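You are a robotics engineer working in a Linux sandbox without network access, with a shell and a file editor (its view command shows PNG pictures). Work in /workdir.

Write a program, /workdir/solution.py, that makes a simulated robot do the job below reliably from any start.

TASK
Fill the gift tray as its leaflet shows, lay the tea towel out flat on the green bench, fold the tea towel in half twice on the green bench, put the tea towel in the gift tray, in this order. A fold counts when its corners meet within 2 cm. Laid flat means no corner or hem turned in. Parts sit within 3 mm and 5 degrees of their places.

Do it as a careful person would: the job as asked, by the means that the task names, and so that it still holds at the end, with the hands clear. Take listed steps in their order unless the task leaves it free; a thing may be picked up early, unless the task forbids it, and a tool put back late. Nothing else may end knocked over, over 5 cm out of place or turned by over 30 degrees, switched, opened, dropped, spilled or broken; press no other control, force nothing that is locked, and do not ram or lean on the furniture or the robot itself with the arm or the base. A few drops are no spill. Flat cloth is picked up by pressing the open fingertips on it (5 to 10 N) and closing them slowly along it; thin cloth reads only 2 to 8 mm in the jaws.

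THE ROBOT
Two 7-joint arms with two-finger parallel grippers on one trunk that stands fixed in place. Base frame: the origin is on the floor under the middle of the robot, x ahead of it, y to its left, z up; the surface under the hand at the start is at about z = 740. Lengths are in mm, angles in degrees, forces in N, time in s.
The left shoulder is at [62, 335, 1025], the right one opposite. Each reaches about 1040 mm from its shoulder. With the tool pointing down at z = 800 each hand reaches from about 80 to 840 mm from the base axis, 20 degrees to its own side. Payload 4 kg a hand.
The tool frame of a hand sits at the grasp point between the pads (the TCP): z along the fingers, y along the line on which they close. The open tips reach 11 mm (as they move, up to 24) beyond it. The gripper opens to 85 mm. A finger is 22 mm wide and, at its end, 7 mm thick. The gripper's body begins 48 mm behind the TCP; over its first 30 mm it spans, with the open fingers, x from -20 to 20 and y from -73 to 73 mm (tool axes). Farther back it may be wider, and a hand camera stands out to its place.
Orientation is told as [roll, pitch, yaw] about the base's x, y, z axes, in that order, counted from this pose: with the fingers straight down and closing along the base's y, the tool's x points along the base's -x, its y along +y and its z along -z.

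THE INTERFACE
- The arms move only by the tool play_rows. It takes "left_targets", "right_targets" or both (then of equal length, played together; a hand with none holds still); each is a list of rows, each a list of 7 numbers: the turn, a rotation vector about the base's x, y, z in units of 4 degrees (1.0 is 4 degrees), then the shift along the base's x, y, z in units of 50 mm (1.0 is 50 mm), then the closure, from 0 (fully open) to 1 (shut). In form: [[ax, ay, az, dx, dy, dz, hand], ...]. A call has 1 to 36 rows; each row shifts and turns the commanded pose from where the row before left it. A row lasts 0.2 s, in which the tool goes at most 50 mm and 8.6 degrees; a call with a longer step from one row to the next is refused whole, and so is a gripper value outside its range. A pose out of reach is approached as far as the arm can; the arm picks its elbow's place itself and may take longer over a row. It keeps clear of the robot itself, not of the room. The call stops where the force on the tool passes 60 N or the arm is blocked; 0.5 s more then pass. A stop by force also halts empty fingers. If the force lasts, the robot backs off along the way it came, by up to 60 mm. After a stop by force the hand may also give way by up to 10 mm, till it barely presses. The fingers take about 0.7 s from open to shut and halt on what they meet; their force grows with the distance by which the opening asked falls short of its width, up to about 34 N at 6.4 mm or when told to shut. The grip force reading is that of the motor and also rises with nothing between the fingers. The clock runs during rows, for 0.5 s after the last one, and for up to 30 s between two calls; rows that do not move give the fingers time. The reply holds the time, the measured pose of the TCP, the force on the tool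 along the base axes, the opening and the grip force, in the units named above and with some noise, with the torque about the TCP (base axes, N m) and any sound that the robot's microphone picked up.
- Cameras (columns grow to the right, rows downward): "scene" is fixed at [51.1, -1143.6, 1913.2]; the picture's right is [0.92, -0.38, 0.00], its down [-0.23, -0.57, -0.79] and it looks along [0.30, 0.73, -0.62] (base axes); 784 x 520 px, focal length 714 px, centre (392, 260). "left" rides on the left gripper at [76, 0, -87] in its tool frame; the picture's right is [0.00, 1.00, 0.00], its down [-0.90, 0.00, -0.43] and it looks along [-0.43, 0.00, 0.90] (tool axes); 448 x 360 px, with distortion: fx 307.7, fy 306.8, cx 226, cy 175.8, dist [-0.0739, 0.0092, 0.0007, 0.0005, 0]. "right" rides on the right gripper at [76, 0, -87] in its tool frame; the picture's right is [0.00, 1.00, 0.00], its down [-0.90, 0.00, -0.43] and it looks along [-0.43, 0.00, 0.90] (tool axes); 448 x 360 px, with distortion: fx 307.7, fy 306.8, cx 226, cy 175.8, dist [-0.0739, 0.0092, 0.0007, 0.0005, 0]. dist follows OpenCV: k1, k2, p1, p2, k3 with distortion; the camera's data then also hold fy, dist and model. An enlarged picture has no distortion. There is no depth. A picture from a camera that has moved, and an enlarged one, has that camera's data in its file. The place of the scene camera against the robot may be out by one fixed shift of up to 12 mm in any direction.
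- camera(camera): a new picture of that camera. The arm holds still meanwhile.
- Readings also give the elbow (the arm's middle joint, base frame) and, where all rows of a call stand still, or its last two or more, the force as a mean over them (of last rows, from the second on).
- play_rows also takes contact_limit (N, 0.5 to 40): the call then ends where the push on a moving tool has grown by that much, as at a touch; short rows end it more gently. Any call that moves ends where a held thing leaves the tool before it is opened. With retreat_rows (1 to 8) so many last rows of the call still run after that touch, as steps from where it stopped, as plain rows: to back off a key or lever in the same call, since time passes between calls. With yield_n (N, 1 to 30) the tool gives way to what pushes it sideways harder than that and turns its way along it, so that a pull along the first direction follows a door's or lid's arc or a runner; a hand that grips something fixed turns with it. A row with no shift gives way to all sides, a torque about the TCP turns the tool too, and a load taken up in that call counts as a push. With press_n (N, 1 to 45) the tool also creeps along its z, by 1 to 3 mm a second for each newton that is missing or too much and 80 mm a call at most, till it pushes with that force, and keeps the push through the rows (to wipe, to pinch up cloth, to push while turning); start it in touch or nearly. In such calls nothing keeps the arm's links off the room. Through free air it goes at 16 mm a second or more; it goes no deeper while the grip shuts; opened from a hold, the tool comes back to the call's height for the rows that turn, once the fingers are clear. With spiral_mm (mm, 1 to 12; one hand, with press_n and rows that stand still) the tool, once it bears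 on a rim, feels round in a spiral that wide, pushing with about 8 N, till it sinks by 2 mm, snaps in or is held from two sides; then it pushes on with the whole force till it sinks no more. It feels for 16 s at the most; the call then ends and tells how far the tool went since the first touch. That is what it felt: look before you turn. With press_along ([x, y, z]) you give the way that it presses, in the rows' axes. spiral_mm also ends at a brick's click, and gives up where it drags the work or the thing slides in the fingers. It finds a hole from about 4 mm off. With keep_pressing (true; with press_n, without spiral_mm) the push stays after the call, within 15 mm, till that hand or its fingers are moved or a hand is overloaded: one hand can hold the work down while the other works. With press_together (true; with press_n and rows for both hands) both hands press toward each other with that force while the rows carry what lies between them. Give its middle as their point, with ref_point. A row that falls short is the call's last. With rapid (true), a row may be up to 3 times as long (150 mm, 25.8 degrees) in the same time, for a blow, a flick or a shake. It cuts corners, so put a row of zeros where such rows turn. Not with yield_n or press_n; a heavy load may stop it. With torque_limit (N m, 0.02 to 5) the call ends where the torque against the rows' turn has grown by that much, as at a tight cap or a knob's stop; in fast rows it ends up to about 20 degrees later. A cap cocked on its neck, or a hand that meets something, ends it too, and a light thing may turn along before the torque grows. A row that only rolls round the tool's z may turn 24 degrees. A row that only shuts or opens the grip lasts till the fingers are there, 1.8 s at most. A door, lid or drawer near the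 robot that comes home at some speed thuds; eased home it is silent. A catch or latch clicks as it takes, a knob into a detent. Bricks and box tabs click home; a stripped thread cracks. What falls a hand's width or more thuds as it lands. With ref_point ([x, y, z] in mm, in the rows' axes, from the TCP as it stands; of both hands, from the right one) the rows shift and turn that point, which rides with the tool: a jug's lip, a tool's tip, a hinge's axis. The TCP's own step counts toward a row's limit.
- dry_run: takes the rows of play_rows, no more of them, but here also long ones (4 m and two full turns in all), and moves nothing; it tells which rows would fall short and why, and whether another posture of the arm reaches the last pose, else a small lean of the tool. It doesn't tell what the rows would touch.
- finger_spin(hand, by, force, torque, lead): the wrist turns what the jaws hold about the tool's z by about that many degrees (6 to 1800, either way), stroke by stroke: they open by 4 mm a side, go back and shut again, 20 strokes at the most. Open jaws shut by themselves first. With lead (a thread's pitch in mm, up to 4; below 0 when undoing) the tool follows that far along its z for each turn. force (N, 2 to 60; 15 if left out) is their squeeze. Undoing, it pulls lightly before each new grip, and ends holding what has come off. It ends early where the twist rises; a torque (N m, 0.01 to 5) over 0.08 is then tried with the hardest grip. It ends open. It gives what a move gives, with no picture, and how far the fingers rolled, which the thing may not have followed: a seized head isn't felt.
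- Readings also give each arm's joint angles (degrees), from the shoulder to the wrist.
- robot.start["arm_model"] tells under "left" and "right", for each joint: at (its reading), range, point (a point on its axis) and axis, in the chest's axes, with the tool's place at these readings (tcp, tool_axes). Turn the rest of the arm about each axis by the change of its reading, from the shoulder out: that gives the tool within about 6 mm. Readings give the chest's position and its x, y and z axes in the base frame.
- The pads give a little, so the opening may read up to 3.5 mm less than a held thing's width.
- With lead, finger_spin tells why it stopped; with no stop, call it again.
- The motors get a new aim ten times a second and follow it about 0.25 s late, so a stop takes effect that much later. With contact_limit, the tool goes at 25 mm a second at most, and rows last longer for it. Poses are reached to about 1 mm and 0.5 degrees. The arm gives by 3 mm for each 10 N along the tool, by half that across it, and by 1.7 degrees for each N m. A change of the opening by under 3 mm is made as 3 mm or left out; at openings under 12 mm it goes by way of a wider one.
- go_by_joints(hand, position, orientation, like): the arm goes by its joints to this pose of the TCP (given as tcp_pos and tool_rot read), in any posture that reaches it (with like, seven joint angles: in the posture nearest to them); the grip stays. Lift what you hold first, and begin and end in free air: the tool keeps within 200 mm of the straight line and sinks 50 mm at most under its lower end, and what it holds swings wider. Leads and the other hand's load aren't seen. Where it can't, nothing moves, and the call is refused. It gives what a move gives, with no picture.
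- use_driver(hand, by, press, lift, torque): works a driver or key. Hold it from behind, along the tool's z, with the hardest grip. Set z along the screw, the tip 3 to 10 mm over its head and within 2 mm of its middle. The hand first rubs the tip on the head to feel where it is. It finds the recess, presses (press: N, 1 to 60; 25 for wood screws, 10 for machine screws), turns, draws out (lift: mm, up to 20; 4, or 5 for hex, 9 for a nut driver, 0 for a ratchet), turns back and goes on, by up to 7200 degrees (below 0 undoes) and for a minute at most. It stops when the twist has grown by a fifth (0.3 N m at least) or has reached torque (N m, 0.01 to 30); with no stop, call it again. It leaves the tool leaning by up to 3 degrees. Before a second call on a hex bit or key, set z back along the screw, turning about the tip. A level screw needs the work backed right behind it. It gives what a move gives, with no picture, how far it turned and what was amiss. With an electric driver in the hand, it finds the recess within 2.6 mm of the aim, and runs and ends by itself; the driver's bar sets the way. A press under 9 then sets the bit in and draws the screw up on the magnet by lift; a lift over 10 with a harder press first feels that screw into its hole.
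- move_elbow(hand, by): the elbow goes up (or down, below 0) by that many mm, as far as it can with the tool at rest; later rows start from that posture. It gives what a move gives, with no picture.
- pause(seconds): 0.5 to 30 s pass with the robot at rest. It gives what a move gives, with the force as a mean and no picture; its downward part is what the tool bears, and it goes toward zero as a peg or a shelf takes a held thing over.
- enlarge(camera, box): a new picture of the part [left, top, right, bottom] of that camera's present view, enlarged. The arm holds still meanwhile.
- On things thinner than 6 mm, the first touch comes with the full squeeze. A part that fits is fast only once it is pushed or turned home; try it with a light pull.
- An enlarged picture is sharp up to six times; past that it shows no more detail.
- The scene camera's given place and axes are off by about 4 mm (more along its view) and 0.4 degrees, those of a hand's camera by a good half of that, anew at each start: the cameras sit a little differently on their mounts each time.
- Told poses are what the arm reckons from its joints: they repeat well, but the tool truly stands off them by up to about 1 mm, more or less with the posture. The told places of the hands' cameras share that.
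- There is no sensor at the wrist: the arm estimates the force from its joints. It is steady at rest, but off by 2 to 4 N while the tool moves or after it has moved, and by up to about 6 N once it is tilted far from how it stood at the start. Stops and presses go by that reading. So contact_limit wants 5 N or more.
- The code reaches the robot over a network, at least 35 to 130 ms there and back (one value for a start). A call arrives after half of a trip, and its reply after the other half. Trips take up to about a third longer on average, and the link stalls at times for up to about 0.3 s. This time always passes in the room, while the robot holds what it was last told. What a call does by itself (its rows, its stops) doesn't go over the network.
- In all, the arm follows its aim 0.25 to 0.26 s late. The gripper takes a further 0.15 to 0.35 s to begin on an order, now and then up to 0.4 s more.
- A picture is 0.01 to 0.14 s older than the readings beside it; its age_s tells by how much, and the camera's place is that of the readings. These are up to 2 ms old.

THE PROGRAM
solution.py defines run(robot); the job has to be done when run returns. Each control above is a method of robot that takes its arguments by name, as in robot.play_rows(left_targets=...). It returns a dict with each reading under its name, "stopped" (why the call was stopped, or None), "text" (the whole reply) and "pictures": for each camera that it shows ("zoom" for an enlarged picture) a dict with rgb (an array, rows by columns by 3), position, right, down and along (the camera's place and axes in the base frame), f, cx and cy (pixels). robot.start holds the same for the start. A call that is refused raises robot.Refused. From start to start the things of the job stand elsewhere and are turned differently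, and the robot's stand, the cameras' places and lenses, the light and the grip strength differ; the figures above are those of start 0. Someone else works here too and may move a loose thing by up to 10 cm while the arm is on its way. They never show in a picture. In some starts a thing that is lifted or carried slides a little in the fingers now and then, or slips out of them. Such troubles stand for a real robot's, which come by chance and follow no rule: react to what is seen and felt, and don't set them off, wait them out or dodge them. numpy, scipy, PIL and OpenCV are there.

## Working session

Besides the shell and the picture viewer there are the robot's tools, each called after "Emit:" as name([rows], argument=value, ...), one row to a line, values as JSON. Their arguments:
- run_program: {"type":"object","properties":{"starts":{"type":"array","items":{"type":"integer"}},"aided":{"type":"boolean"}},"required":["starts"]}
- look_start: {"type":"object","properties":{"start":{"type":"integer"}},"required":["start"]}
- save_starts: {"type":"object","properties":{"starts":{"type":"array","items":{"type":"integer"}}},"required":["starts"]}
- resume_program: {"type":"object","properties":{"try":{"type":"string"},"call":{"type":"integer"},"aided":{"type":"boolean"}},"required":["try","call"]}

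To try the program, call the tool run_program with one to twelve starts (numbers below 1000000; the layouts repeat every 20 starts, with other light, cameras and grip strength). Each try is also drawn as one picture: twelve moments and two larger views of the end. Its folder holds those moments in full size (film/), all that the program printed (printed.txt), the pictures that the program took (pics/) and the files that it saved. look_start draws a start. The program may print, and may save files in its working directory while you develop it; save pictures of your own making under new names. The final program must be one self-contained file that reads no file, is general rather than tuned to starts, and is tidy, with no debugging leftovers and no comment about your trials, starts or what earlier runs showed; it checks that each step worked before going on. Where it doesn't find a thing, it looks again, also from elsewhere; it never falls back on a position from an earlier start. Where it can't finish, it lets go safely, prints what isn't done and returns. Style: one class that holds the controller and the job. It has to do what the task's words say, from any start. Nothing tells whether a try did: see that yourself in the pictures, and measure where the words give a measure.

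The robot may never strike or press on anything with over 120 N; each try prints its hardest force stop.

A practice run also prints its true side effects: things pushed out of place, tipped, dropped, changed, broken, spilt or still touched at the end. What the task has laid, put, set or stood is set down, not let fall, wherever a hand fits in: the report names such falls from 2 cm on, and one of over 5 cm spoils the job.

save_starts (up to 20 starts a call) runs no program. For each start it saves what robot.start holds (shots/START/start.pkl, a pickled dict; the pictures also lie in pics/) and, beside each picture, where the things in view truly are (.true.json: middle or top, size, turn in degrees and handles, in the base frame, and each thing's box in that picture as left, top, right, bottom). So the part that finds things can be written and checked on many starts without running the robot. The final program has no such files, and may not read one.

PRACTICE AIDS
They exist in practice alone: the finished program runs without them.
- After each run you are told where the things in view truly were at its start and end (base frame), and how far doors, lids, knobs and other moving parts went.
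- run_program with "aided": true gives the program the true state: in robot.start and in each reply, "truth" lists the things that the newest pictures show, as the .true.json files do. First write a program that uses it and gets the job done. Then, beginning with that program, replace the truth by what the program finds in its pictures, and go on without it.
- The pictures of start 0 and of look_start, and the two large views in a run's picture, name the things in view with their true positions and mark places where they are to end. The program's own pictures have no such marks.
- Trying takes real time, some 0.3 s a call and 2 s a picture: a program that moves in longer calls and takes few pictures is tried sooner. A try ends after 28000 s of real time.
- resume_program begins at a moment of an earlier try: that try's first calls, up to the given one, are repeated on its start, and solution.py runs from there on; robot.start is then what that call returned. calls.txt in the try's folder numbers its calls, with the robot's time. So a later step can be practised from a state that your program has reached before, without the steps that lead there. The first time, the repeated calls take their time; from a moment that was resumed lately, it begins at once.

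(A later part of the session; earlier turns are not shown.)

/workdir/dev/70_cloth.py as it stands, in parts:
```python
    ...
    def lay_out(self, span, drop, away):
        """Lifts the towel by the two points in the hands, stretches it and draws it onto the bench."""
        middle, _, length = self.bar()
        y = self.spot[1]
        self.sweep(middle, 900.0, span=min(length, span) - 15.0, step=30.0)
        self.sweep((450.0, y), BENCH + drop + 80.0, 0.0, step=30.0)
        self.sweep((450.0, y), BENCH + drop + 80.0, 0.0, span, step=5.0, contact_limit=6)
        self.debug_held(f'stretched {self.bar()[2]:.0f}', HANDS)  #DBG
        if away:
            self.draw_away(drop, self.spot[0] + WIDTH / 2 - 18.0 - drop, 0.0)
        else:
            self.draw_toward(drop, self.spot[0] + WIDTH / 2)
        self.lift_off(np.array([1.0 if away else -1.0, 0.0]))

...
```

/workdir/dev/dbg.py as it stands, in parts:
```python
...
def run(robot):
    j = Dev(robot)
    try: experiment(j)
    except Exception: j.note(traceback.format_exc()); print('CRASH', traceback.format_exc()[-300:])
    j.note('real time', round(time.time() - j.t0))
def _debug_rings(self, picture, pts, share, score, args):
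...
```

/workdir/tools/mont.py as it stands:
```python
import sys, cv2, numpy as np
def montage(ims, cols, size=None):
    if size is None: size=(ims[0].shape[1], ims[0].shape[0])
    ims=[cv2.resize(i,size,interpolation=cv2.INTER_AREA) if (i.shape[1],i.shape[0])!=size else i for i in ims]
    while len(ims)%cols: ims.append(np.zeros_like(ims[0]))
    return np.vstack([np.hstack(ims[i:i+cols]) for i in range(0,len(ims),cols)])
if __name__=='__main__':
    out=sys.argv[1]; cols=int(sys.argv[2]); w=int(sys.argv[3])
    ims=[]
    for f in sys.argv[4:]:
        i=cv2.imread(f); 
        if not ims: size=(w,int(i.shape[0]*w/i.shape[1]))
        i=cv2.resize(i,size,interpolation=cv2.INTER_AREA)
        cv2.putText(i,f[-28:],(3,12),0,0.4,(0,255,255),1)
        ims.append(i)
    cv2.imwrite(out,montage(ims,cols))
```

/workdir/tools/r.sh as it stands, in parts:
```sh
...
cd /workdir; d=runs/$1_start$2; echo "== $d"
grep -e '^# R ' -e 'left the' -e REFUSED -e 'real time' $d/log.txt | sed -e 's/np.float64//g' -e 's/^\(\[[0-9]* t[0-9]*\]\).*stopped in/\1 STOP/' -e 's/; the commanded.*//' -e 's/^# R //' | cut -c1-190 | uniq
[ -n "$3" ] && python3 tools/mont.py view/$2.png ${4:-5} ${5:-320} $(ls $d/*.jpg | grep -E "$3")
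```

Emit:
run_program(starts=[100,101,102,103,104,105,106,107,108,109,110,111], aided=true)

```text
start 100: the program ran to its end; ended at 717 s after 470 calls; force stops 0; side effects: none; picture: runs/060_start100/film.png
truly, at the start (base frame, mm): gift tray middle [436.0, 373.0, 755.0], turned -92.0 degrees; candle tin middle [603.0, 113.0, 761.0], turned -79.0 degrees; match jar middle [356.0, 89.0, 769.0], turned 130.0 degrees; beeswax votive middle [308.0, 178.0, 765.0], turned 158.0 degrees; tin lid middle [488.0, 142.0, 746.0], turned 108.0 degrees; jar cork middle [391.0, 176.0, 751.0], turned -174.0 degrees; tea towel middle [435.0, -54.0, 763.0], its own corners [[561.0, 17.0, 753.0], [537.0, -62.0, 741.0], [348.0, -102.0, 741.0], [433.0, 23.0, 751.0]], 20% lying open; green bench top [588.0, -194.0, 740.0], turned -90.0 degrees; gift tray top [437.0, 411.0, 744.0], turned -92.0 degrees; gift tray leaflet middle [773.0, 224.0, 873.0], turned -82.0 degrees
truly, at the end (base frame, mm): gift tray middle [435.0, 374.0, 755.0], turned -92.0 degrees; candle tin middle [513.0, 275.0, 769.0], turned -79.0 degrees; match jar middle [428.0, 278.0, 777.0], turned 130.0 degrees; beeswax votive middle [347.0, 281.0, 773.0], turned 158.0 degrees; tin lid middle [513.0, 275.0, 787.0], turned 108.0 degrees; jar cork middle [428.0, 278.0, 808.0], turned -174.0 degrees; tea towel middle [464.0, -109.0, 742.0], its own corners [[313.0, -323.0, 748.0], [585.0, -326.0, 741.0], [573.0, 99.0, 741.0], [334.0, 102.0, 741.0]], 89% lying open; green bench top [588.0, -194.0, 740.0], turned -90.0 degrees; gift tray top [437.0, 412.0, 744.0], turned -92.0 degrees; yellow t-shirt middle [472.0, -519.0, 775.0], its own corners (two of the hem, then the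 upper outer ends) [[392.0, -514.0, 743.0], [468.0, -496.0, 742.0], [490.0, -617.0, 741.0], [412.0, -446.0, 743.0]], the middle of its top edge [565.0, -571.0, 742.0], 17% lying open
CRASH steps[-2:]==['fold','fold'] and not j.is_folded(shape,2) and j.put_in_tray(shape) is not None): raise Stop()
                                                                                                                                              ^^^^^^^^^^^^
<run_path>.experiment.<locals>.Stop

start 101: the program ran to its end; ended at 503 s after 342 calls; force stops 0; side effects: none; picture: runs/060_start101/film.png
truly, at the start (base frame, mm): gift tray middle [509.0, 356.0, 755.0], turned 93.0 degrees; candle tin middle [545.0, 151.0, 761.0], turned -72.0 degrees; match jar middle [358.0, 141.0, 769.0], turned 81.0 degrees; beeswax votive middle [314.0, 205.0, 765.0], turned 47.0 degrees; tin lid middle [436.0, 141.0, 746.0], turned 93.0 degrees; jar cork middle [321.0, 311.0, 751.0], turned -13.0 degrees; tea towel middle [457.0, -82.0, 760.0], its own corners [[534.0, 54.0, 754.0], [547.0, -41.0, 741.0], [427.0, -246.0, 743.0], [496.0, -16.0, 783.0]], 25% lying open; green bench top [638.0, -194.0, 740.0], turned -90.0 degrees; gift tray top [512.0, 318.0, 744.0], turned 93.0 degrees; gift tray leaflet middle [785.0, 253.0, 873.0], turned -91.0 degrees; yellow t-shirt middle [522.0, -519.0, 775.0], its own corners (two of the hem, then the upper outer ends) [[442.0, -514.0, 743.0], [518.0, -496.0, 742.0], [540.0, -617.0, 741.0], [462.0, -446.0, 743.0]], the middle of its top edge [615.0, -571.0, 742.0], 17% lying open
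truly, at the end (base frame, mm): gift tray middle [511.0, 359.0, 755.0], turned 92.0 degrees; candle tin middle [426.0, 451.0, 769.0], turned -72.0 degrees; match jar middle [511.0, 455.0, 777.0], turned 80.0 degrees; beeswax votive middle [591.0, 459.0, 773.0], turned 46.0 degrees; tin lid middle [426.0, 451.0, 788.0], turned 53.0 degrees; jar cork middle [511.0, 455.0, 808.0], turned 16.0 degrees; tea towel middle [498.0, 307.0, 751.0], its own corners [[397.0, 392.0, 745.0], [387.0, 359.0, 745.0], [381.0, 282.0, 773.0], [423.0, 400.0, 746.0]], 30% lying open; green bench top [638.0, -194.0, 740.0], turned -90.0 degrees; gift tray top [512.0, 321.0, 744.0], turned 92.0 degrees; gift tray leaflet middle [785.0, 253.0, 873.0], turned -91.0 degrees; yellow t-shirt middle [522.0, -519.0, 775.0], its own corners (two of the hem, then the upper outer ends) [[442.0, -514.0, 743.0], [518.0, -496.0, 742.0], [540.0, -617.0, 741.0], [462.0, -446.0, 743.0]], the middle of its top edge [615.0, -571.0, 742.0], 17% lying open; folded yellow t-shirt middle [510.0, -785.0, 771.0], turned -89.0 degrees; folded yellow t-shirt middle [507.0, -782.0, 750.0], turned -91.0 degrees
CRASH steps[-2:]==['fold','fold'] and not j.is_folded(shape,2) and j.put_in_tray(shape) is not None): raise Stop()
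                                                                                                                                              ^^^^^^^^^^^^
<run_path>.experiment.<locals>.Stop

start 102: the program ran to its end; ended at 679 s after 463 calls; force stops 0; side effects: none; picture: runs/060_start102/film.png
truly, at the start (base frame, mm): gift tray middle [418.0, 330.0, 755.0], turned -91.0 degrees; candle tin middle [558.0, -13.0, 761.0], turned -100.0 degrees; match jar middle [445.0, 133.0, 769.0], turned -34.0 degrees; beeswax votive middle [265.0, 122.0, 765.0], turned 132.0 degrees; tin lid middle [430.0, 39.0, 746.0], turned -7.0 degrees; jar cork middle [348.0, 101.0, 751.0], turned -144.0 degrees; tea towel middle [378.0, -157.0, 763.0], its own corners [[499.0, -80.0, 760.0], [477.0, -181.0, 741.0], [275.0, -191.0, 741.0], [400.0, -77.0, 741.0]], 22% lying open; green bench top [538.0, -244.0, 740.0], turned -90.0 degrees; gift tray top [419.0, 368.0, 744.0], turned -91.0 degrees; gift tray leaflet middle [732.0, 211.0, 873.0], turned -90.0 degrees
truly, at the end (base frame, mm): gift tray middle [418.0, 331.0, 755.0], turned -91.0 degrees; candle tin middle [497.0, 234.0, 769.0], turned -101.0 degrees; match jar middle [412.0, 235.0, 777.0], turned -34.0 degrees; beeswax votive middle [331.0, 237.0, 773.0], turned 132.0 degrees; tin lid middle [497.0, 234.0, 787.0], turned -5.0 degrees; jar cork middle [412.0, 235.0, 808.0], turned -144.0 degrees; tea towel middle [475.0, -99.0, 743.0], its own corners [[602.0, -323.0, 741.0], [321.0, -287.0, 752.0], [359.0, 132.0, 747.0], [571.0, 92.0, 741.0]], 87% lying open; green bench top [538.0, -244.0, 740.0], turned -90.0 degrees; gift tray top [419.0, 369.0, 744.0], turned -91.0 degrees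; gift tray leaflet middle [732.0, 211.0, 873.0], turned -90.0 degrees; yellow t-shirt middle [422.0, -568.0, 775.0], its own corners (two of the hem, then the upper outer ends) [[342.0, -564.0, 743.0], [418.0, -546.0, 742.0], [440.0, -667.0, 741.0], [362.0, -496.0, 743.0]], the middle of its top edge [515.0, -621.0, 742.0], 17% lying open
trying again: the towel is not in the fingers
CRASH steps[-2:]==['fold','fold'] and not j.is_folded(shape,2) and j.put_in_tray(shape) is not None): raise Stop()
                                                                                                                                              ^^^^^^^^^^^^
<run_path>.experiment.<locals>.Stop

start 103: the program ran to its end; ended at 902 s after 563 calls; force stops 0; side effects: none; picture: runs/060_start103/film.png
truly, at the start (base frame, mm): gift tray middle [486.0, 416.0, 755.0], turned -84.0 degrees; candle tin middle [650.0, 171.0, 761.0], turned -101.0 degrees; match jar middle [466.0, 186.0, 769.0], turned 72.0 degrees; beeswax votive middle [402.0, 202.0, 765.0], turned -80.0 degrees; tin lid middle [570.0, 169.0, 746.0], turned -107.0 degrees; jar cork middle [333.0, 101.0, 751.0], turned -178.0 degrees; tea towel middle [436.0, -28.0, 757.0], its own corners [[546.0, 92.0, 755.0], [538.0, 6.0, 751.0], [345.0, -95.0, 741.0], [296.0, 12.0, 741.0]], 29% lying open; green bench top [638.0, -144.0, 740.0], turned -90.0 degrees; gift tray top [483.0, 454.0, 744.0], turned -84.0 degrees; gift tray leaflet middle [804.0, 318.0, 873.0], turned -93.0 degrees; yellow t-shirt middle [522.0, -469.0, 775.0], its own corners (two of the hem, then the upper outer ends) [[442.0, -464.0, 743.0], [518.0, -446.0, 742.0], [540.0, -567.0, 741.0], [462.0, -396.0, 743.0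]], the middle of its top edge [615.0, -521.0, 742.0], 17% lying open
truly, at the end (base frame, mm): gift tray middle [487.0, 417.0, 755.0], turned -84.0 degrees; beeswax votive middle [412.0, 313.0, 773.0], turned -81.0 degrees; tea towel middle [485.0, -122.0, 744.0], its own corners [[322.0, 78.0, 742.0], [596.0, 100.0, 741.0], [576.0, -323.0, 745.0], [375.0, -350.0, 741.0]], 88% lying open; green bench top [638.0, -144.0, 740.0], turned -90.0 degrees; yellow t-shirt middle [522.0, -469.0, 775.0], its own corners (two of the hem, then the upper outer ends) [[442.0, -464.0, 743.0], [518.0, -446.0, 742.0], [540.0, -567.0, 741.0], [462.0, -396.0, 743.0]], the middle of its top edge [615.0, -521.0, 742.0], 17% lying open
trying again: no two opposite corners were found
CRASH steps[-2:]==['fold','fold'] and not j.is_folded(shape,2) and j.put_in_tray(shape) is not None): raise Stop()
                                                                                                                                              ^^^^^^^^^^^^
<run_path>.experiment.<locals>.Stop

start 104: the program ran to its end; ended at 948 s after 576 calls; force stops 0; side effects: none; picture: runs/060_start104/film.png
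truly, at the start (base frame, mm): gift tray middle [456.0, 333.0, 755.0], turned -87.0 degrees; candle tin middle [567.0, 114.0, 761.0], turned -103.0 degrees; match jar middle [483.0, 37.0, 769.0], turned -36.0 degrees; beeswax votive middle [295.0, 69.0, 765.0], turned -123.0 degrees; tin lid middle [628.0, 12.0, 746.0], turned -86.0 degrees; jar cork middle [282.0, -18.0, 751.0], turned -81.0 degrees; tea towel middle [407.0, -127.0, 763.0], its own corners [[506.0, -31.0, 757.0], [509.0, -123.0, 741.0], [307.0, -185.0, 741.0], [397.0, -77.0, 764.0]], 20% lying open; green bench top [588.0, -244.0, 740.0], turned -90.0 degrees; gift tray top [454.0, 371.0, 744.0], turned -87.0 degrees; gift tray leaflet middle [821.0, 108.0, 873.0], turned -91.0 degrees
truly, at the end (base frame, mm): gift tray middle [455.0, 333.0, 755.0], turned -87.0 degrees; candle tin middle [542.0, 241.0, 769.0], turned -102.0 degrees; match jar middle [456.0, 237.0, 777.0], turned -37.0 degrees; beeswax votive middle [375.0, 233.0, 773.0], turned -123.0 degrees; tin lid middle [542.0, 241.0, 787.0], turned -86.0 degrees; jar cork middle [456.0, 237.0, 808.0], turned -81.0 degrees; tea towel middle [422.0, -112.0, 743.0], its own corners [[547.0, 116.0, 743.0], [300.0, 92.0, 741.0], [298.0, -332.0, 741.0], [570.0, -317.0, 752.0]], 90% lying open; green bench top [588.0, -244.0, 740.0], turned -90.0 degrees; yellow t-shirt middle [472.0, -568.0, 775.0], its own corners (two of the hem, then the upper outer ends) [[392.0, -564.0, 743.0], [468.0, -546.0, 742.0], [490.0, -667.0, 741.0], [412.0, -496.0, 743.0]], the middle of its top edge [565.0, -621.0, 742.0], 17% lying open
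trying again: the towel lies out of reach
trying again: no two opposite corners were found
CRASH steps[-2:]==['fold','fold'] and not j.is_folded(shape,2) and j.put_in_tray(shape) is not None): raise Stop()
                                                                                                                                              ^^^^^^^^^^^^
<run_path>.experiment.<locals>.Stop

start 105: the program ran to its end; ended at 593 s after 423 calls; force stops 0; side effects: none; picture: runs/060_start105/film.png
truly, at the start (base frame, mm): gift tray middle [494.0, 339.0, 755.0], turned -90.0 degrees; candle tin middle [576.0, 91.0, 761.0], turned -126.0 degrees; match jar middle [413.0, 147.0, 769.0], turned -83.0 degrees; beeswax votive middle [321.0, 18.0, 765.0], turned 176.0 degrees; tin lid middle [437.0, 70.0, 746.0], turned 3.0 degrees; jar cork middle [612.0, 3.0, 751.0], turned -109.0 degrees; tea towel middle [428.0, -133.0, 760.0], its own corners [[508.0, 2.0, 750.0], [534.0, -90.0, 741.0], [348.0, -255.0, 741.0], [469.0, -86.0, 783.0]], 26% lying open; green bench top [588.0, -244.0, 740.0], turned -90.0 degrees; gift tray top [494.0, 377.0, 744.0], turned -90.0 degrees; gift tray leaflet middle [778.0, 116.0, 873.0], turned -89.0 degrees
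truly, at the end (base frame, mm): gift tray middle [494.0, 340.0, 755.0], turned -90.0 degrees; candle tin middle [577.0, 244.0, 769.0], turned -127.0 degrees; match jar middle [491.0, 243.0, 777.0], turned -76.0 degrees; beeswax votive middle [410.0, 244.0, 773.0], turned 176.0 degrees; tin lid middle [577.0, 244.0, 787.0], turned 2.0 degrees; jar cork middle [491.0, 243.0, 808.0], turned -109.0 degrees; tea towel middle [466.0, -108.0, 743.0], its own corners [[590.0, -322.0, 741.0], [326.0, -315.0, 751.0], [330.0, 114.0, 741.0], [559.0, 95.0, 749.0]], 86% lying open; green bench top [588.0, -244.0, 740.0], turned -90.0 degrees; gift tray top [494.0, 378.0, 744.0], turned -90.0 degrees; yellow t-shirt middle [472.0, -568.0, 775.0], its own corners (two of the hem, then the upper outer ends) [[392.0, -564.0, 743.0], [468.0, -546.0, 742.0], [490.0, -667.0, 741.0], [412.0, -496.0, 743.0]], the middle of its top edge [565.0, -621.0, 742.0], 17% lying open; gift tray leaflet middle [778.0, 116.0, 873.0], turned -89.0 degrees
CRASH steps[-2:]==['fold','fold'] and not j.is_folded(shape,2) and j.put_in_tray(shape) is not None): raise Stop()
                                                                                                                                              ^^^^^^^^^^^^
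<run_path>.experiment.<locals>.Stop

start 106: the program ran to its end; ended at 784 s after 488 calls; force stops 0; side effects: none; picture: runs/060_start106/film.png
truly, at the start (base frame, mm): gift tray middle [483.0, 320.0, 755.0], turned -85.0 degrees; candle tin middle [591.0, 49.0, 761.0], turned -110.0 degrees; match jar middle [376.0, 60.0, 769.0], turned 0.0 degrees; beeswax votive middle [265.0, 100.0, 765.0], turned 170.0 degrees; tin lid middle [439.0, 62.0, 746.0], turned 94.0 degrees; jar cork middle [290.0, 9.0, 751.0], turned -112.0 degrees; tea towel middle [414.0, -135.0, 766.0], its own corners [[496.0, -41.0, 750.0], [515.0, -110.0, 741.0], [384.0, -215.0, 842.0], [444.0, -44.0, 763.0]], 18% lying open; green bench top [588.0, -244.0, 740.0], turned -90.0 degrees; gift tray top [480.0, 358.0, 744.0], turned -85.0 degrees; gift tray leaflet middle [791.0, 151.0, 873.0], turned -101.0 degrees
truly, at the end (base frame, mm): gift tray middle [482.0, 321.0, 755.0], turned -85.0 degrees; candle tin middle [571.0, 232.0, 769.0], turned -110.0 degrees; match jar middle [486.0, 225.0, 777.0], turned 1.0 degrees; beeswax votive middle [406.0, 219.0, 773.0], turned 170.0 degrees; tin lid middle [571.0, 232.0, 787.0], turned 144.0 degrees; jar cork middle [486.0, 225.0, 808.0], turned -101.0 degrees; tea towel middle [447.0, 344.0, 756.0], its own corners [[358.0, 430.0, 745.0], [352.0, 328.0, 745.0], [365.0, 310.0, 745.0], [368.0, 411.0, 765.0]], 27% lying open; green bench top [588.0, -244.0, 740.0], turned -90.0 degrees; gift tray top [479.0, 359.0, 744.0], turned -85.0 degrees; yellow t-shirt middle [472.0, -568.0, 775.0], its own corners (two of the hem, then the upper outer ends) [[392.0, -564.0, 743.0], [468.0, -546.0, 742.0], [490.0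, -667.0, 741.0], [412.0, -496.0, 743.0]], the middle of its top edge [565.0, -621.0, 742.0], 17% lying open; folded yellow t-shirt middle [460.0, -835.0, 771.0], turned -89.0 degrees; gift tray leaflet middle [791.0, 151.0, 873.0], turned -101.0 degrees; folded yellow t-shirt middle [457.0, -832.0, 750.0], turned -91.0 degrees
trying again: no two opposite corners were found
trying again: the towel is not in the fingers
CRASH steps[-2:]==['fold','fold'] and not j.is_folded(shape,2) and j.put_in_tray(shape) is not None): raise Stop()
                                                                                                                                              ^^^^^^^^^^^^
<run_path>.experiment.<locals>.Stop

start 107: the program ran to its end; ended at 581 s after 389 calls; force stops 0; side effects: none; picture: runs/060_start107/film.png
truly, at the start (base frame, mm): gift tray middle [419.0, 304.0, 755.0], turned -96.0 degrees; candle tin middle [538.0, 96.0, 761.0], turned -69.0 degrees; match jar middle [608.0, 135.0, 769.0], turned -74.0 degrees; beeswax votive middle [452.0, 69.0, 765.0], turned 117.0 degrees; tin lid middle [286.0, 15.0, 746.0], turned -87.0 degrees; jar cork middle [370.0, 39.0, 751.0], turned 32.0 degrees; tea towel middle [380.0, -123.0, 761.0], its own corners [[476.0, -21.0, 751.0], [485.0, -76.0, 746.0], [312.0, -248.0, 741.0], [407.0, -42.0, 762.0]], 21% lying open; green bench top [588.0, -244.0, 740.0], turned -90.0 degrees; gift tray top [422.0, 342.0, 744.0], turned -96.0 degrees; gift tray leaflet middle [761.0, 136.0, 873.0], turned -94.0 degrees
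truly, at the end (base frame, mm): gift tray middle [418.0, 306.0, 755.0], turned -95.0 degrees; candle tin middle [491.0, 203.0, 769.0], turned -67.0 degrees; match jar middle [405.0, 210.0, 777.0], turned -74.0 degrees; beeswax votive middle [324.0, 218.0, 773.0], turned 117.0 degrees; tin lid middle [491.0, 203.0, 787.0], turned -86.0 degrees; jar cork middle [405.0, 210.0, 808.0], turned 32.0 degrees; tea towel middle [403.0, 331.0, 759.0], its own corners [[318.0, 438.0, 751.0], [285.0, 313.0, 762.0], [263.0, 273.0, 771.0], [321.0, 433.0, 752.0]], 34% lying open; green bench top [588.0, -244.0, 740.0], turned -90.0 degrees; gift tray top [421.0, 344.0, 744.0], turned -95.0 degrees; yellow t-shirt middle [472.0, -568.0, 775.0], its own corners (two of the hem, then the upper outer ends) [[392.0, -564.0, 743.0], [468.0, -546.0, 742.0], [490.0, -667.0, 741.0], [412.0, -496.0, 743.0]], the middle of its top edge [565.0, -621.0, 742.0], 17% lying open; folded yellow t-shirt middle [460.0, -835.0, 771.0], turned -89.0 degrees; folded yellow t-shirt middle [457.0, -832.0, 750.0], turned -91.0 degrees; gift tray leaflet middle [761.0, 136.0, 873.0], turned -94.0 degrees
trying again: the towel is not in the fingers
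CRASH steps[-2:]==['fold','fold'] and not j.is_folded(shape,2) and j.put_in_tray(shape) is not None): raise Stop()
                                                                                                                                              ^^^^^^^^^^^^
<run_path>.experiment.<locals>.Stop

start 108: the program ran to its end; ended at 775 s after 472 calls; force stops 0; side effects: none; picture: runs/060_start108/film.png
truly, at the start (base frame, mm): gift tray middle [436.0, 319.0, 755.0], turned -93.0 degrees; candle tin middle [612.0, 30.0, 761.0], turned -88.0 degrees; match jar middle [582.0, 121.0, 769.0], turned -2.0 degrees; beeswax votive middle [309.0, 121.0, 765.0], turned 165.0 degrees; tin lid middle [456.0, 44.0, 746.0], turned 126.0 degrees; jar cork middle [359.0, 38.0, 751.0], turned -76.0 degrees; tea towel middle [415.0, -133.0, 770.0], its own corners [[549.0, -86.0, 764.0], [508.0, -152.0, 746.0], [321.0, -150.0, 741.0], [475.0, -88.0, 780.0]], 17% lying open; green bench top [588.0, -244.0, 740.0], turned -90.0 degrees; gift tray top [438.0, 357.0, 744.0], turned -93.0 degrees; gift tray leaflet middle [805.0, 118.0, 873.0], turned -82.0 degrees
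truly, at the end (base frame, mm): gift tray middle [436.0, 319.0, 755.0], turned -93.0 degrees; candle tin middle [512.0, 220.0, 769.0], turned -89.0 degrees; match jar middle [428.0, 224.0, 777.0], turned -3.0 degrees; beeswax votive middle [347.0, 229.0, 773.0], turned 169.0 degrees; tin lid middle [512.0, 220.0, 787.0], turned 125.0 degrees; jar cork middle [428.0, 224.0, 808.0], turned -76.0 degrees; tea towel middle [433.0, -181.0, 765.0], its own corners [[407.0, -120.0, 741.0], [413.0, -218.0, 741.0], [403.0, -101.0, 746.0], [490.0, -159.0, 742.0]], 15% lying open; green bench top [588.0, -244.0, 740.0], turned -90.0 degrees; gift tray top [438.0, 357.0, 744.0], turned -93.0 degrees; yellow t-shirt middle [472.0, -568.0, 775.0], its own corners (two of the hem, then the upper outer ends) [[392.0, -564.0, 743.0], [468.0, -546.0, 742.0], [490.0, -667.0, 741.0], [412.0, -496.0, 742.0]], the middle of its top edge [565.0, -621.0, 742.0], 17% lying open
trying again: the towel is not in the fingers
trying again: the towel is not in the fingers
trying again: the towel is not in the fingers
trying again: the towel is not in the fingers
trying again: the towel's end does not lie on the bench
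CRASH steps[-2:]==['fold','fold'] and not j.is_folded(shape,2) and j.put_in_tray(shape) is not None): raise Stop()
                                                                                                                                              ^^^^^^^^^^^^
<run_path>.experiment.<locals>.Stop

start 109: the program ran to its end; ended at 515 s after 358 calls; force stops 0; side effects: none; picture: runs/060_start109/film.png
truly, at the start (base frame, mm): gift tray middle [412.0, 346.0, 755.0], turned -94.0 degrees; candle tin middle [548.0, 129.0, 761.0], turned -102.0 degrees; match jar middle [315.0, 144.0, 769.0], turned 77.0 degrees; beeswax votive middle [243.0, 84.0, 765.0], turned 124.0 degrees; tin lid middle [444.0, 99.0, 746.0], turned -137.0 degrees; jar cork middle [224.0, 189.0, 751.0], turned -23.0 degrees; tea towel middle [335.0, -98.0, 759.0], its own corners [[468.0, -8.0, 750.0], [442.0, -95.0, 741.0], [256.0, -148.0, 741.0], [293.0, -19.0, 762.0]], 25% lying open; green bench top [538.0, -194.0, 740.0], turned -90.0 degrees; gift tray top [414.0, 384.0, 744.0], turned -94.0 degrees; gift tray leaflet middle [701.0, 295.0, 873.0], turned -91.0 degrees
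truly, at the end (base frame, mm): gift tray middle [413.0, 347.0, 755.0], turned -94.0 degrees; candle tin middle [488.0, 247.0, 769.0], turned -62.0 degrees; match jar middle [403.0, 252.0, 777.0], turned 78.0 degrees; beeswax votive middle [323.0, 257.0, 773.0], turned 124.0 degrees; tin lid middle [488.0, 247.0, 787.0], turned -137.0 degrees; jar cork middle [403.0, 252.0, 808.0], turned -93.0 degrees; tea towel middle [468.0, -110.0, 743.0], its own corners [[603.0, -330.0, 746.0], [316.0, -307.0, 741.0], [337.0, 57.0, 741.0], [586.0, 99.0, 741.0]], 89% lying open; green bench top [538.0, -194.0, 740.0], turned -90.0 degrees; gift tray top [415.0, 385.0, 744.0], turned -94.0 degrees; yellow t-shirt middle [422.0, -519.0, 775.0], its own corners (two of the hem, then the upper outer ends) [[342.0, -514.0, 743.0], [418.0, -496.0, 742.0], [440.0, -617.0, 741.0], [362.0, -446.0, 743.0]], the middle of its top edge [515.0, -571.0, 742.0], 17% lying open; gift tray leaflet middle [703.0, 296.0, 873.0], turned -91.0 degrees
trying again: the towel lies out of reach
trying again: the towel lies out of reach
trying again: the towel lies out of reach
trying again: the towel lies out of reach
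trying again: the towel is not in the fingers
CRASH steps[-2:]==['fold','fold'] and not j.is_folded(shape,2) and j.put_in_tray(shape) is not None): raise Stop()
                                                                                                                                              ^^^^^^^^^^^^
<run_path>.experiment.<locals>.Stop

start 110: the program ran to its end; ended at 543 s after 380 calls; force stops 0; side effects: none; picture: runs/060_start110/film.png
truly, at the start (base frame, mm): gift tray middle [440.0, 377.0, 755.0], turned -84.0 degrees; candle tin middle [565.0, 161.0, 761.0], turned -110.0 degrees; match jar middle [378.0, 136.0, 769.0], turned -160.0 degrees; beeswax votive middle [278.0, 87.0, 765.0], turned -14.0 degrees; tin lid middle [458.0, 104.0, 746.0], turned 39.0 degrees; jar cork middle [653.0, -22.0, 751.0], turned 147.0 degrees; tea towel middle [394.0, -97.0, 761.0], its own corners [[474.0, 30.0, 754.0], [484.0, -66.0, 748.0], [305.0, -224.0, 741.0], [430.0, -50.0, 785.0]], 23% lying open; green bench top [588.0, -194.0, 740.0], turned -90.0 degrees; gift tray top [436.0, 415.0, 744.0], turned -84.0 degrees; gift tray leaflet middle [777.0, 240.0, 873.0], turned -86.0 degrees
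truly, at the end (base frame, mm): gift tray middle [441.0, 377.0, 755.0], turned -84.0 degrees; match jar middle [447.0, 281.0, 777.0], turned -160.0 degrees; beeswax votive middle [367.0, 274.0, 773.0], turned -14.0 degrees; tea towel middle [417.0, -114.0, 743.0], its own corners [[308.0, 100.0, 752.0], [541.0, 90.0, 750.0], [549.0, -328.0, 755.0], [290.0, -320.0, 741.0]], 83% lying open; green bench top [588.0, -194.0, 740.0], turned -90.0 degrees; gift tray top [437.0, 415.0, 744.0], turned -84.0 degrees; yellow t-shirt middle [472.0, -518.0, 775.0], its own corners (two of the hem, then the upper outer ends) [[392.0, -514.0, 743.0], [468.0, -496.0, 742.0], [490.0, -617.0, 741.0], [412.0, -446.0, 743.0]], the middle of its top edge [565.0, -571.0, 742.0], 17% lying open
trying again: the towel was moved
trying again: the towel is not in the fingers
CRASH steps[-2:]==['fold','fold'] and not j.is_folded(shape,2) and j.put_in_tray(shape) is not None): raise Stop()
                                                                                                                                              ^^^^^^^^^^^^
<run_path>.experiment.<locals>.Stop

start 111: the program ran to its end; ended at 599 s after 426 calls; force stops 0; side effects: none; picture: runs/060_start111/film.png
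truly, at the start (base frame, mm): gift tray middle [525.0, 311.0, 755.0], turned -92.0 degrees; candle tin middle [618.0, 101.0, 761.0], turned -92.0 degrees; match jar middle [351.0, 0.0, 769.0], turned -92.0 degrees; beeswax votive middle [481.0, 90.0, 765.0], turned 87.0 degrees; tin lid middle [635.0, -7.0, 746.0], turned -68.0 degrees; jar cork middle [399.0, 68.0, 751.0], turned 107.0 degrees; tea towel middle [440.0, -150.0, 761.0], its own corners [[587.0, -128.0, 752.0], [541.0, -194.0, 741.0], [309.0, -210.0, 741.0], [497.0, -128.0, 785.0]], 23% lying open; green bench top [638.0, -244.0, 740.0], turned -90.0 degrees; gift tray top [527.0, 349.0, 744.0], turned -92.0 degrees; gift tray leaflet middle [823.0, 140.0, 873.0], turned -85.0 degrees
truly, at the end (base frame, mm): gift tray middle [526.0, 311.0, 755.0], turned -92.0 degrees; candle tin middle [605.0, 212.0, 769.0], turned -95.0 degrees; match jar middle [519.0, 216.0, 777.0], turned -97.0 degrees; beeswax votive middle [438.0, 220.0, 773.0], turned 86.0 degrees; tin lid middle [605.0, 212.0, 787.0], turned -77.0 degrees; jar cork middle [519.0, 216.0, 808.0], turned 102.0 degrees; tea towel middle [449.0, -119.0, 742.0], its own corners [[350.0, 33.0, 744.0], [348.0, -262.0, 745.0], [347.0, -261.0, 759.0], [356.0, 18.0, 754.0]], 52% lying open; green bench top [638.0, -244.0, 740.0], turned -90.0 degrees; gift tray top [527.0, 349.0, 744.0], turned -92.0 degrees; yellow t-shirt middle [522.0, -568.0, 775.0], its own corners (two of the hem, then the upper outer ends) [[442.0, -564.0, 743.0], [518.0, -546.0, 742.0], [541.0, -667.0, 741.0], [463.0, -496.0, 743.0]], the middle of its top edge [616.0, -621.0, 742.0], 17% lying open
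CRASH steps[-2:]==['fold','fold'] and not j.is_folded(shape,2) and j.put_in_tray(shape) is not None): raise Stop()
                                                                                                                                              ^^^^^^^^^^^^
<run_path>.experiment.<locals>.Stop
```

```bash
cd /workdir; ls runs | tail -12
```

```text
060_start100
060_start101
060_start102
060_start103
060_start104
060_start105
060_start106
060_start107
060_start108
060_start109
060_start110
060_start111
```

```bash
cd /workdir; cat > tools/seq.py <<'EOF'
#!/usr/bin/env python3
"""seq.py RUN [starts...]: one compact line per towel step"""
import sys,re,glob
run=sys.argv[1]; ds=[f'runs/{run}_start{s}' for s in sys.argv[2:]] or sorted(glob.glob(f'runs/{run}_*'))
for d in ds:
    out=[]; cur=''; last=''; img=''
    for l in open(d+'/log.txt'):
        l=l.strip()
        if l.startswith('# saved') and 'shape' in l: img=l.split()[2][:3]
        if not l.startswith('# R ') and 'real time' not in l: continue
        w=l[4:]
        if w.startswith('view'):
            m=re.search(r'open (\S+) top (\d+) d (.*)',w); last=f'{img} {m[1]} {m[3]}' if m else img
        elif w.startswith('STATE'):
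            out.append(cur); p=w.split(); cur=f'  [{last}] f{p[4]}:'
        elif w.startswith('pinched'): cur+=' P'+re.search(r'\[[^\]]*\]',w)[0].replace(' ','')
        elif w.startswith('tail'): cur+=' t'+w.split()[-1]
        elif w.startswith('stretched'): cur+=' S'+w.split()[1]
        elif w.startswith('edge'): cur+=' away'
        elif w.startswith('again'): cur+=' (again)'
        elif w.startswith('TROUBLE'): cur+=' !'+' '.join(w.split()[-3:])
        elif w.startswith('style'): cur+=w
        elif 'real time' in l: cur+=' '+l[2:]
    out.append(cur+f' END [{last}]'); print(d[5:],'\n'.join(out))
EOF
python3 tools/seq.py 060
```

```text
060_start100 style 2
  [032 0.2 [83,151,128,193,244,135]] f-1: P[2.9] P[3.1] t254 P[3.1] t187 P[2.4] t286 P[3.1] t371 S461 away
  [054 0.55 [251,277,427,418,500,219]] f-1: P[1.9,4.8] S383
  [060 0.77 [168,233,415,399,469,435]] f-1: P[2.4,1.9] S365 away
  [067 0.88 [265,222,427,409,492,475]] f-1: (again) P[2.4,2.4] S385 away
  [074 0.9 [268,220,429,416,492,483]] f-1: (again) P[2.4,2.4] S386 away
  [081 0.89 [266,225,428,422,489,492]] f-1: P[2.4] P[3.1] t356 S459 away
  [091 0.58 [270,251,424,418,512,214]] f-1: P[2.4,2.4] S380
  [097 0.75 [191,240,417,424,481,463]] f-1: (again) P[3.1,2.4] S386 away
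  [104 0.91 [269,241,426,428,496,498]] f-1: P[3.6,2.4] S386 away real time 1926 END [111 0.89 [272,239,426,425,496,496]]
060_start101 style 1
  [034 0.25 [97,243,85,238,319,71]] f-1: P[1.6] P[3.2] t323 S460 away
  [044 0.6 [286,272,414,406,487,185]] f-1: (again) P[2.3,1.6] S369
  [050 0.86 [244,207,420,398,510,419]] f-1: (again) P[2.3,2.0] S387 away
  [057 0.97 [291,290,424,431,523,511]] f0: P[2.3,2.3] away
  [062 0.52 [292,295,7,12,301,286]] f1: (again) P[2.0,5.2] away P[6.4] real time 1185 END [072 0.3 [34,128,27,82,115,55]]
060_start102 style 1
  [034 0.22 [105,169,101,202,251,129]] f-1: P[2.0] P[14.0] t324 S460 away
  [044 0.61 [291,206,415,419,509,230]] f-1: P[2.9,2.0] S372
  [050 0.96 [287,246,429,404,520,466]] f-1: (again) P[0.0,2.3] !in the fingers
  [054 0.94 [279,244,423,421,515,476]] f-1: P[12.3,2.3] S374 away
  [061 0.9 [287,224,422,420,518,463]] f-1: P[2.9,2.3] S381 away
  [068 0.91 [282,223,426,424,518,468]] f-1: P[3.2] P[3.2] t236 P[3.2] t312 S460 away
  [082 0.34 [259,173,413,243,502,192]] f-1: P[4.4] P[3.2] t305 P[2.3] t313 S457 away
  [096 0.45 [266,229,295,411,507,200]] f-1: P[2.9,2.0] S365
  [102 0.82 [273,150,407,404,498,403]] f-1: P[3.2,8.8] S386 away real time 1826 END [109 0.87 [284,216,416,421,516,454]]
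060_start103 style 0
  [032 0.29 [86,118,263,218,275,242]] f-1: P[2.4] (again) P[4.0] t240 P[4.0] t227 P[14.4] t209 P[2.8] t210 !corners were found
  [051 0.15 [54,96,127,78,119,82]] f-1: P[4.8] (again) P[3.2] t236 P[2.8] t279 P[11.6] t192 P[2.8] t340 S460 away
  [073 0.58 [271,276,425,391,464,199]] f-1: P[2.4,2.0] S383
  [079 0.84 [189,262,408,380,495,403]] f-1: P[8.4,2.0] S385 away
  [086 0.92 [178,289,423,387,518,396]] f-1: P[2.4,2.0] S386 away
  [093 0.89 [160,288,429,413,520,415]] f-1: (again) P[2.8,2.4] S385 away
  [100 0.83 [152,288,427,417,513,422]] f-1: P[3.2] P[2.8] t268 P[3.2] t325 S458 away
  [114 0.59 [262,276,393,413,503,179]] f-1: (again) P[2.0,2.8] S385
  [120 0.7 [167,196,426,423,449,474]] f-1: (again) P[2.4,3.6] S382 away real time 2732 END [127 0.88 [275,203,431,423,475,501]]
060_start104 style 0
  [032 0.2 [93,142,119,211,252,123]] f-1: P[2.3] P[3.1] t257 P[3.1] t165 !out of reach
  [045 0.2 [117,47,82,60,116,87]] f-1: P[2.3] (again) P[2.7] t204 P[2.7] t247 P[2.7] t260 P[11.7] t275 !corners were found
  [064 0.26 [55,73,183,155,111,224]] f-1: P[7.4] P[2.3] t171 (again) P[3.5] t230 P[2.3] t261 P[2.3] t346 S458 away
  [086 0.59 [284,280,428,420,510,196]] f-1: P[2.0,3.5] S386
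  [092 0.81 [173,281,427,403,491,447]] f-1: P[4.3,3.1] S377 away
  [099 0.89 [227,286,431,411,520,460]] f-1: P[3.9,3.9] S384 away
  [106 0.88 [232,285,431,409,519,464]] f-1: P[3.1,3.9] S386 away
  [113 0.87 [222,286,431,412,518,463]] f-1: P[2.3] P[3.1] t372 S461 away
  [123 0.51 [279,250,428,416,495,218]] f-1: P[2.3,2.3] S383 real time 3055 END [129 0.9 [248,273,434,424,513,490]]
060_start105 style 2
  [034 0.26 [96,212,102,249,303,77]] f-1: P[2.3] P[2.9] t313 S461 away
  [044 0.58 [263,274,410,415,514,190]] f-1: P[3.2,2.3] S371
  [050 0.75 [280,170,413,414,494,438]] f-1: P[2.3,2.3] S385 away
  [057 0.94 [286,278,428,430,521,506]] f-1: P[2.3,2.3] S385 away
  [064 0.91 [285,277,425,431,518,505]] f-1: P[2.3,2.3] S386 away
  [071 0.97 [284,282,428,429,520,507]] f-1: P[2.9] P[2.9] t329 S459 away
  [081 0.59 [281,266,425,419,507,203]] f-1: P[3.6,2.3] S383
  [087 0.77 [248,182,403,417,491,430]] f-1: P[2.9,2.3] S376
  [093 0.79 [246,178,417,413,477,452]] f-1: P[3.2,2.3] S385 away real time 1534 END [100 0.86 [264,230,418,429,508,472]]
060_start106 style 1
  [032 0.18 [72,198,54,196,226,99]] f-1: P[3.2] (again) P[3.5] t222 (again) P[2.6] t179 P[3.2] t270 P[2.9] t258 !corners were found
  [051 0.25 [34,73,141,183,197,123]] f-1: P[3.5] P[3.5] t245 P[14.7] t268 P[3.5] t297 P[14.7] t346 S460 away
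  [073 0.59 [265,208,415,423,485,251]] f-1: P[1.9,2.6] S384
  [079 0.94 [268,288,419,421,507,501]] f-1: P[0.0,2.6] !in the fingers
  [083 0.96 [276,273,413,423,507,494]] f-1: P[2.6,2.6] S377 away
  [090 0.99 [287,287,419,426,516,505]] f0: P[2.9,2.6] away
  [095 0.51 [296,289,20,10,301,284]] f1: P[3.5,6.1] away P[4.8] real time 2354 END [105 0.27 [102,103,29,22,120,87]]
060_start107 style 0
  [034 0.21 [56,228,73,244,280,87]] f-1: P[2.8] P[10.8] t230 P[3.2] t223 P[2.8] t335 S459 away
  [052 0.57 [282,216,414,430,514,235]] f-1: P[3.2,0.8] !in the fingers
  [056 0.63 [289,168,409,422,518,258]] f-1: (again) P[2.8,2.0] S385
  [062 0.84 [214,255,420,413,467,489]] f-1: (again) P[2.0,2.8] S385 away
  [069 0.97 [290,284,427,428,519,511]] f0: P[2.4,2.4] away
  [074 0.52 [297,293,12,10,305,285]] f1: P[4.0,3.6] away P[7.2] real time 1554 END [084 0.34 [130,171,6,47,175,126]]
060_start108 style 1
  [034 0.17 [80,171,76,187,238,80]] f-1: P[3.7] P[3.3] t224 P[1.1] t168 P[1.9] t365 S459 away
  [052 0.59 [276,281,422,411,199,483]] f-1: P[2.2,14.1] S381
  [058 0.9 [284,271,437,409,505,508]] f-1: P[1.9,0.0] !in the fingers
  [062 0.92 [292,278,429,414,510,508]] f-1: P[1.9,0.0] !in the fingers
  [066 0.94 [292,284,424,423,514,510]] f-1: P[1.9,0.0] !in the fingers
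  [070 0.95 [290,283,415,430,512,509]] f-1: P[2.2] P[3.3] t210 P[2.2] t291 (again) P[2.2] t307 S459 away
  [088 0.55 [252,230,396,407,221,466]] f-1: P[3.0,2.2] S384
  [094 0.86 [262,243,394,413,492,457]] f-1: P[1.1,3.3] S381 !in the fingers
  [099 0.2 [30,73,120,186,160,141]] f-1: (again) P[3.7] !on the bench real time 2069 END [104 0.15 [98,105,92,118,20,97]]
060_start109 style 0
  [033 0.25 [91,136,176,193,254,169]] f-1: P[2.5] P[2.8] t302 P[2.5] t303 P[3.1] t335 S458 away
  [051 0.59 [289,271,431,417,501,202]] f-1: !out of reach
  [052 0.59 [289,271,431,417,501,202]] f-1: !out of reach
  [053 0.59 [289,271,431,417,501,202]] f-1: !out of reach
  [054 0.59 [289,271,431,417,501,202]] f-1: !out of reach
  [055 0.59 [289,271,431,417,501,202]] f-1: P[2.8] P[2.8] t358 S460 away
  [065 0.59 [280,266,424,426,513,207]] f-1: P[2.8,1.9] S383
  [071 0.85 [276,200,415,417,504,451]] f-1: P[0.0,2.5] !in the fingers
  [075 0.85 [276,194,423,419,504,456]] f-1: P[2.5,2.5] S386 away real time 1254 END [082 0.89 [288,253,429,365,470,488]]
060_start110 style 2
  [032 0.23 [97,219,96,239,305,67]] f-1: P[2.0] P[2.3] t309 S460 away
  [042 0.59 [292,285,396,432,508,176]] f-1: P[2.3,2.0] S385
  [048 0.88 [259,209,394,395,520,386]] f-1: !towel was moved
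  [050 0.88 [259,209,394,395,520,386]] f-1: P[2.7,0.0] !in the fingers
  [054 0.86 [242,213,394,393,520,377]] f-1: P[2.7,3.5] S385
  [060 0.67 [126,238,420,376,472,384]] f-1: P[3.1] P[3.1] t349 S461 away
  [070 0.59 [246,272,420,399,508,201]] f-1: P[2.7,2.3] S372
  [076 0.84 [244,250,426,418,501,477]] f-1: P[12.1,2.3] S383
  [082 0.91 [282,257,422,416,503,492]] f-1: P[2.3,2.3] S382 real time 1313 END [088 0.83 [233,260,421,418,491,481]]
060_start111 style 2
  [034 0.23 [81,210,96,233,290,91]] f-1: P[1.9] P[3.1] t325 S460 away
  [044 0.59 [295,169,410,395,499,235]] f-1: (again) P[2.4,2.4] S385
  [050 0.79 [225,234,431,419,484,481]] f-1: P[1.9,1.9] S385 away
  [057 0.99 [287,241,392,426,513,456]] f-1: P[2.9,2.9] S385 away
  [064 0.92 [284,203,403,425,514,438]] f-1: P[2.9,2.4] S386 away
  [071 0.88 [283,210,402,425,513,443]] f-1: P[2.4] P[3.1] t336 S459 away
  [081 0.6 [292,236,400,410,500,195]] f-1: P[2.4,2.4] S371
  [087 0.96 [289,275,418,420,514,496]] f-1: P[2.4,2.4] S377 away
  [094 0.98 [290,282,407,426,512,498]] f0: (again) P[2.4,2.9] away real time 1506 END [099 0.52 [295,279,19,14,294,280]]
```

```bash
cd /workdir; python3 tools/mont.py view/a.png 5 320 $(for n in 054 060 067 074 081; do ls runs/060_start100/${n}_shape.jpg; done; for n in 073 079 086 093 100; do ls runs/060_start103/${n}_shape.jpg; done; for n in 086 092 099 106 113; do ls runs/060_start104/${n}_shape.jpg; done;  for n in 044 050 057 064 071; do ls runs/060_start111/${n}_shape.jpg; done; for n in 044 050 057 064 071; do ls runs/060_start105/${n}_shape.jpg; done)
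```

```text
(no output)
```

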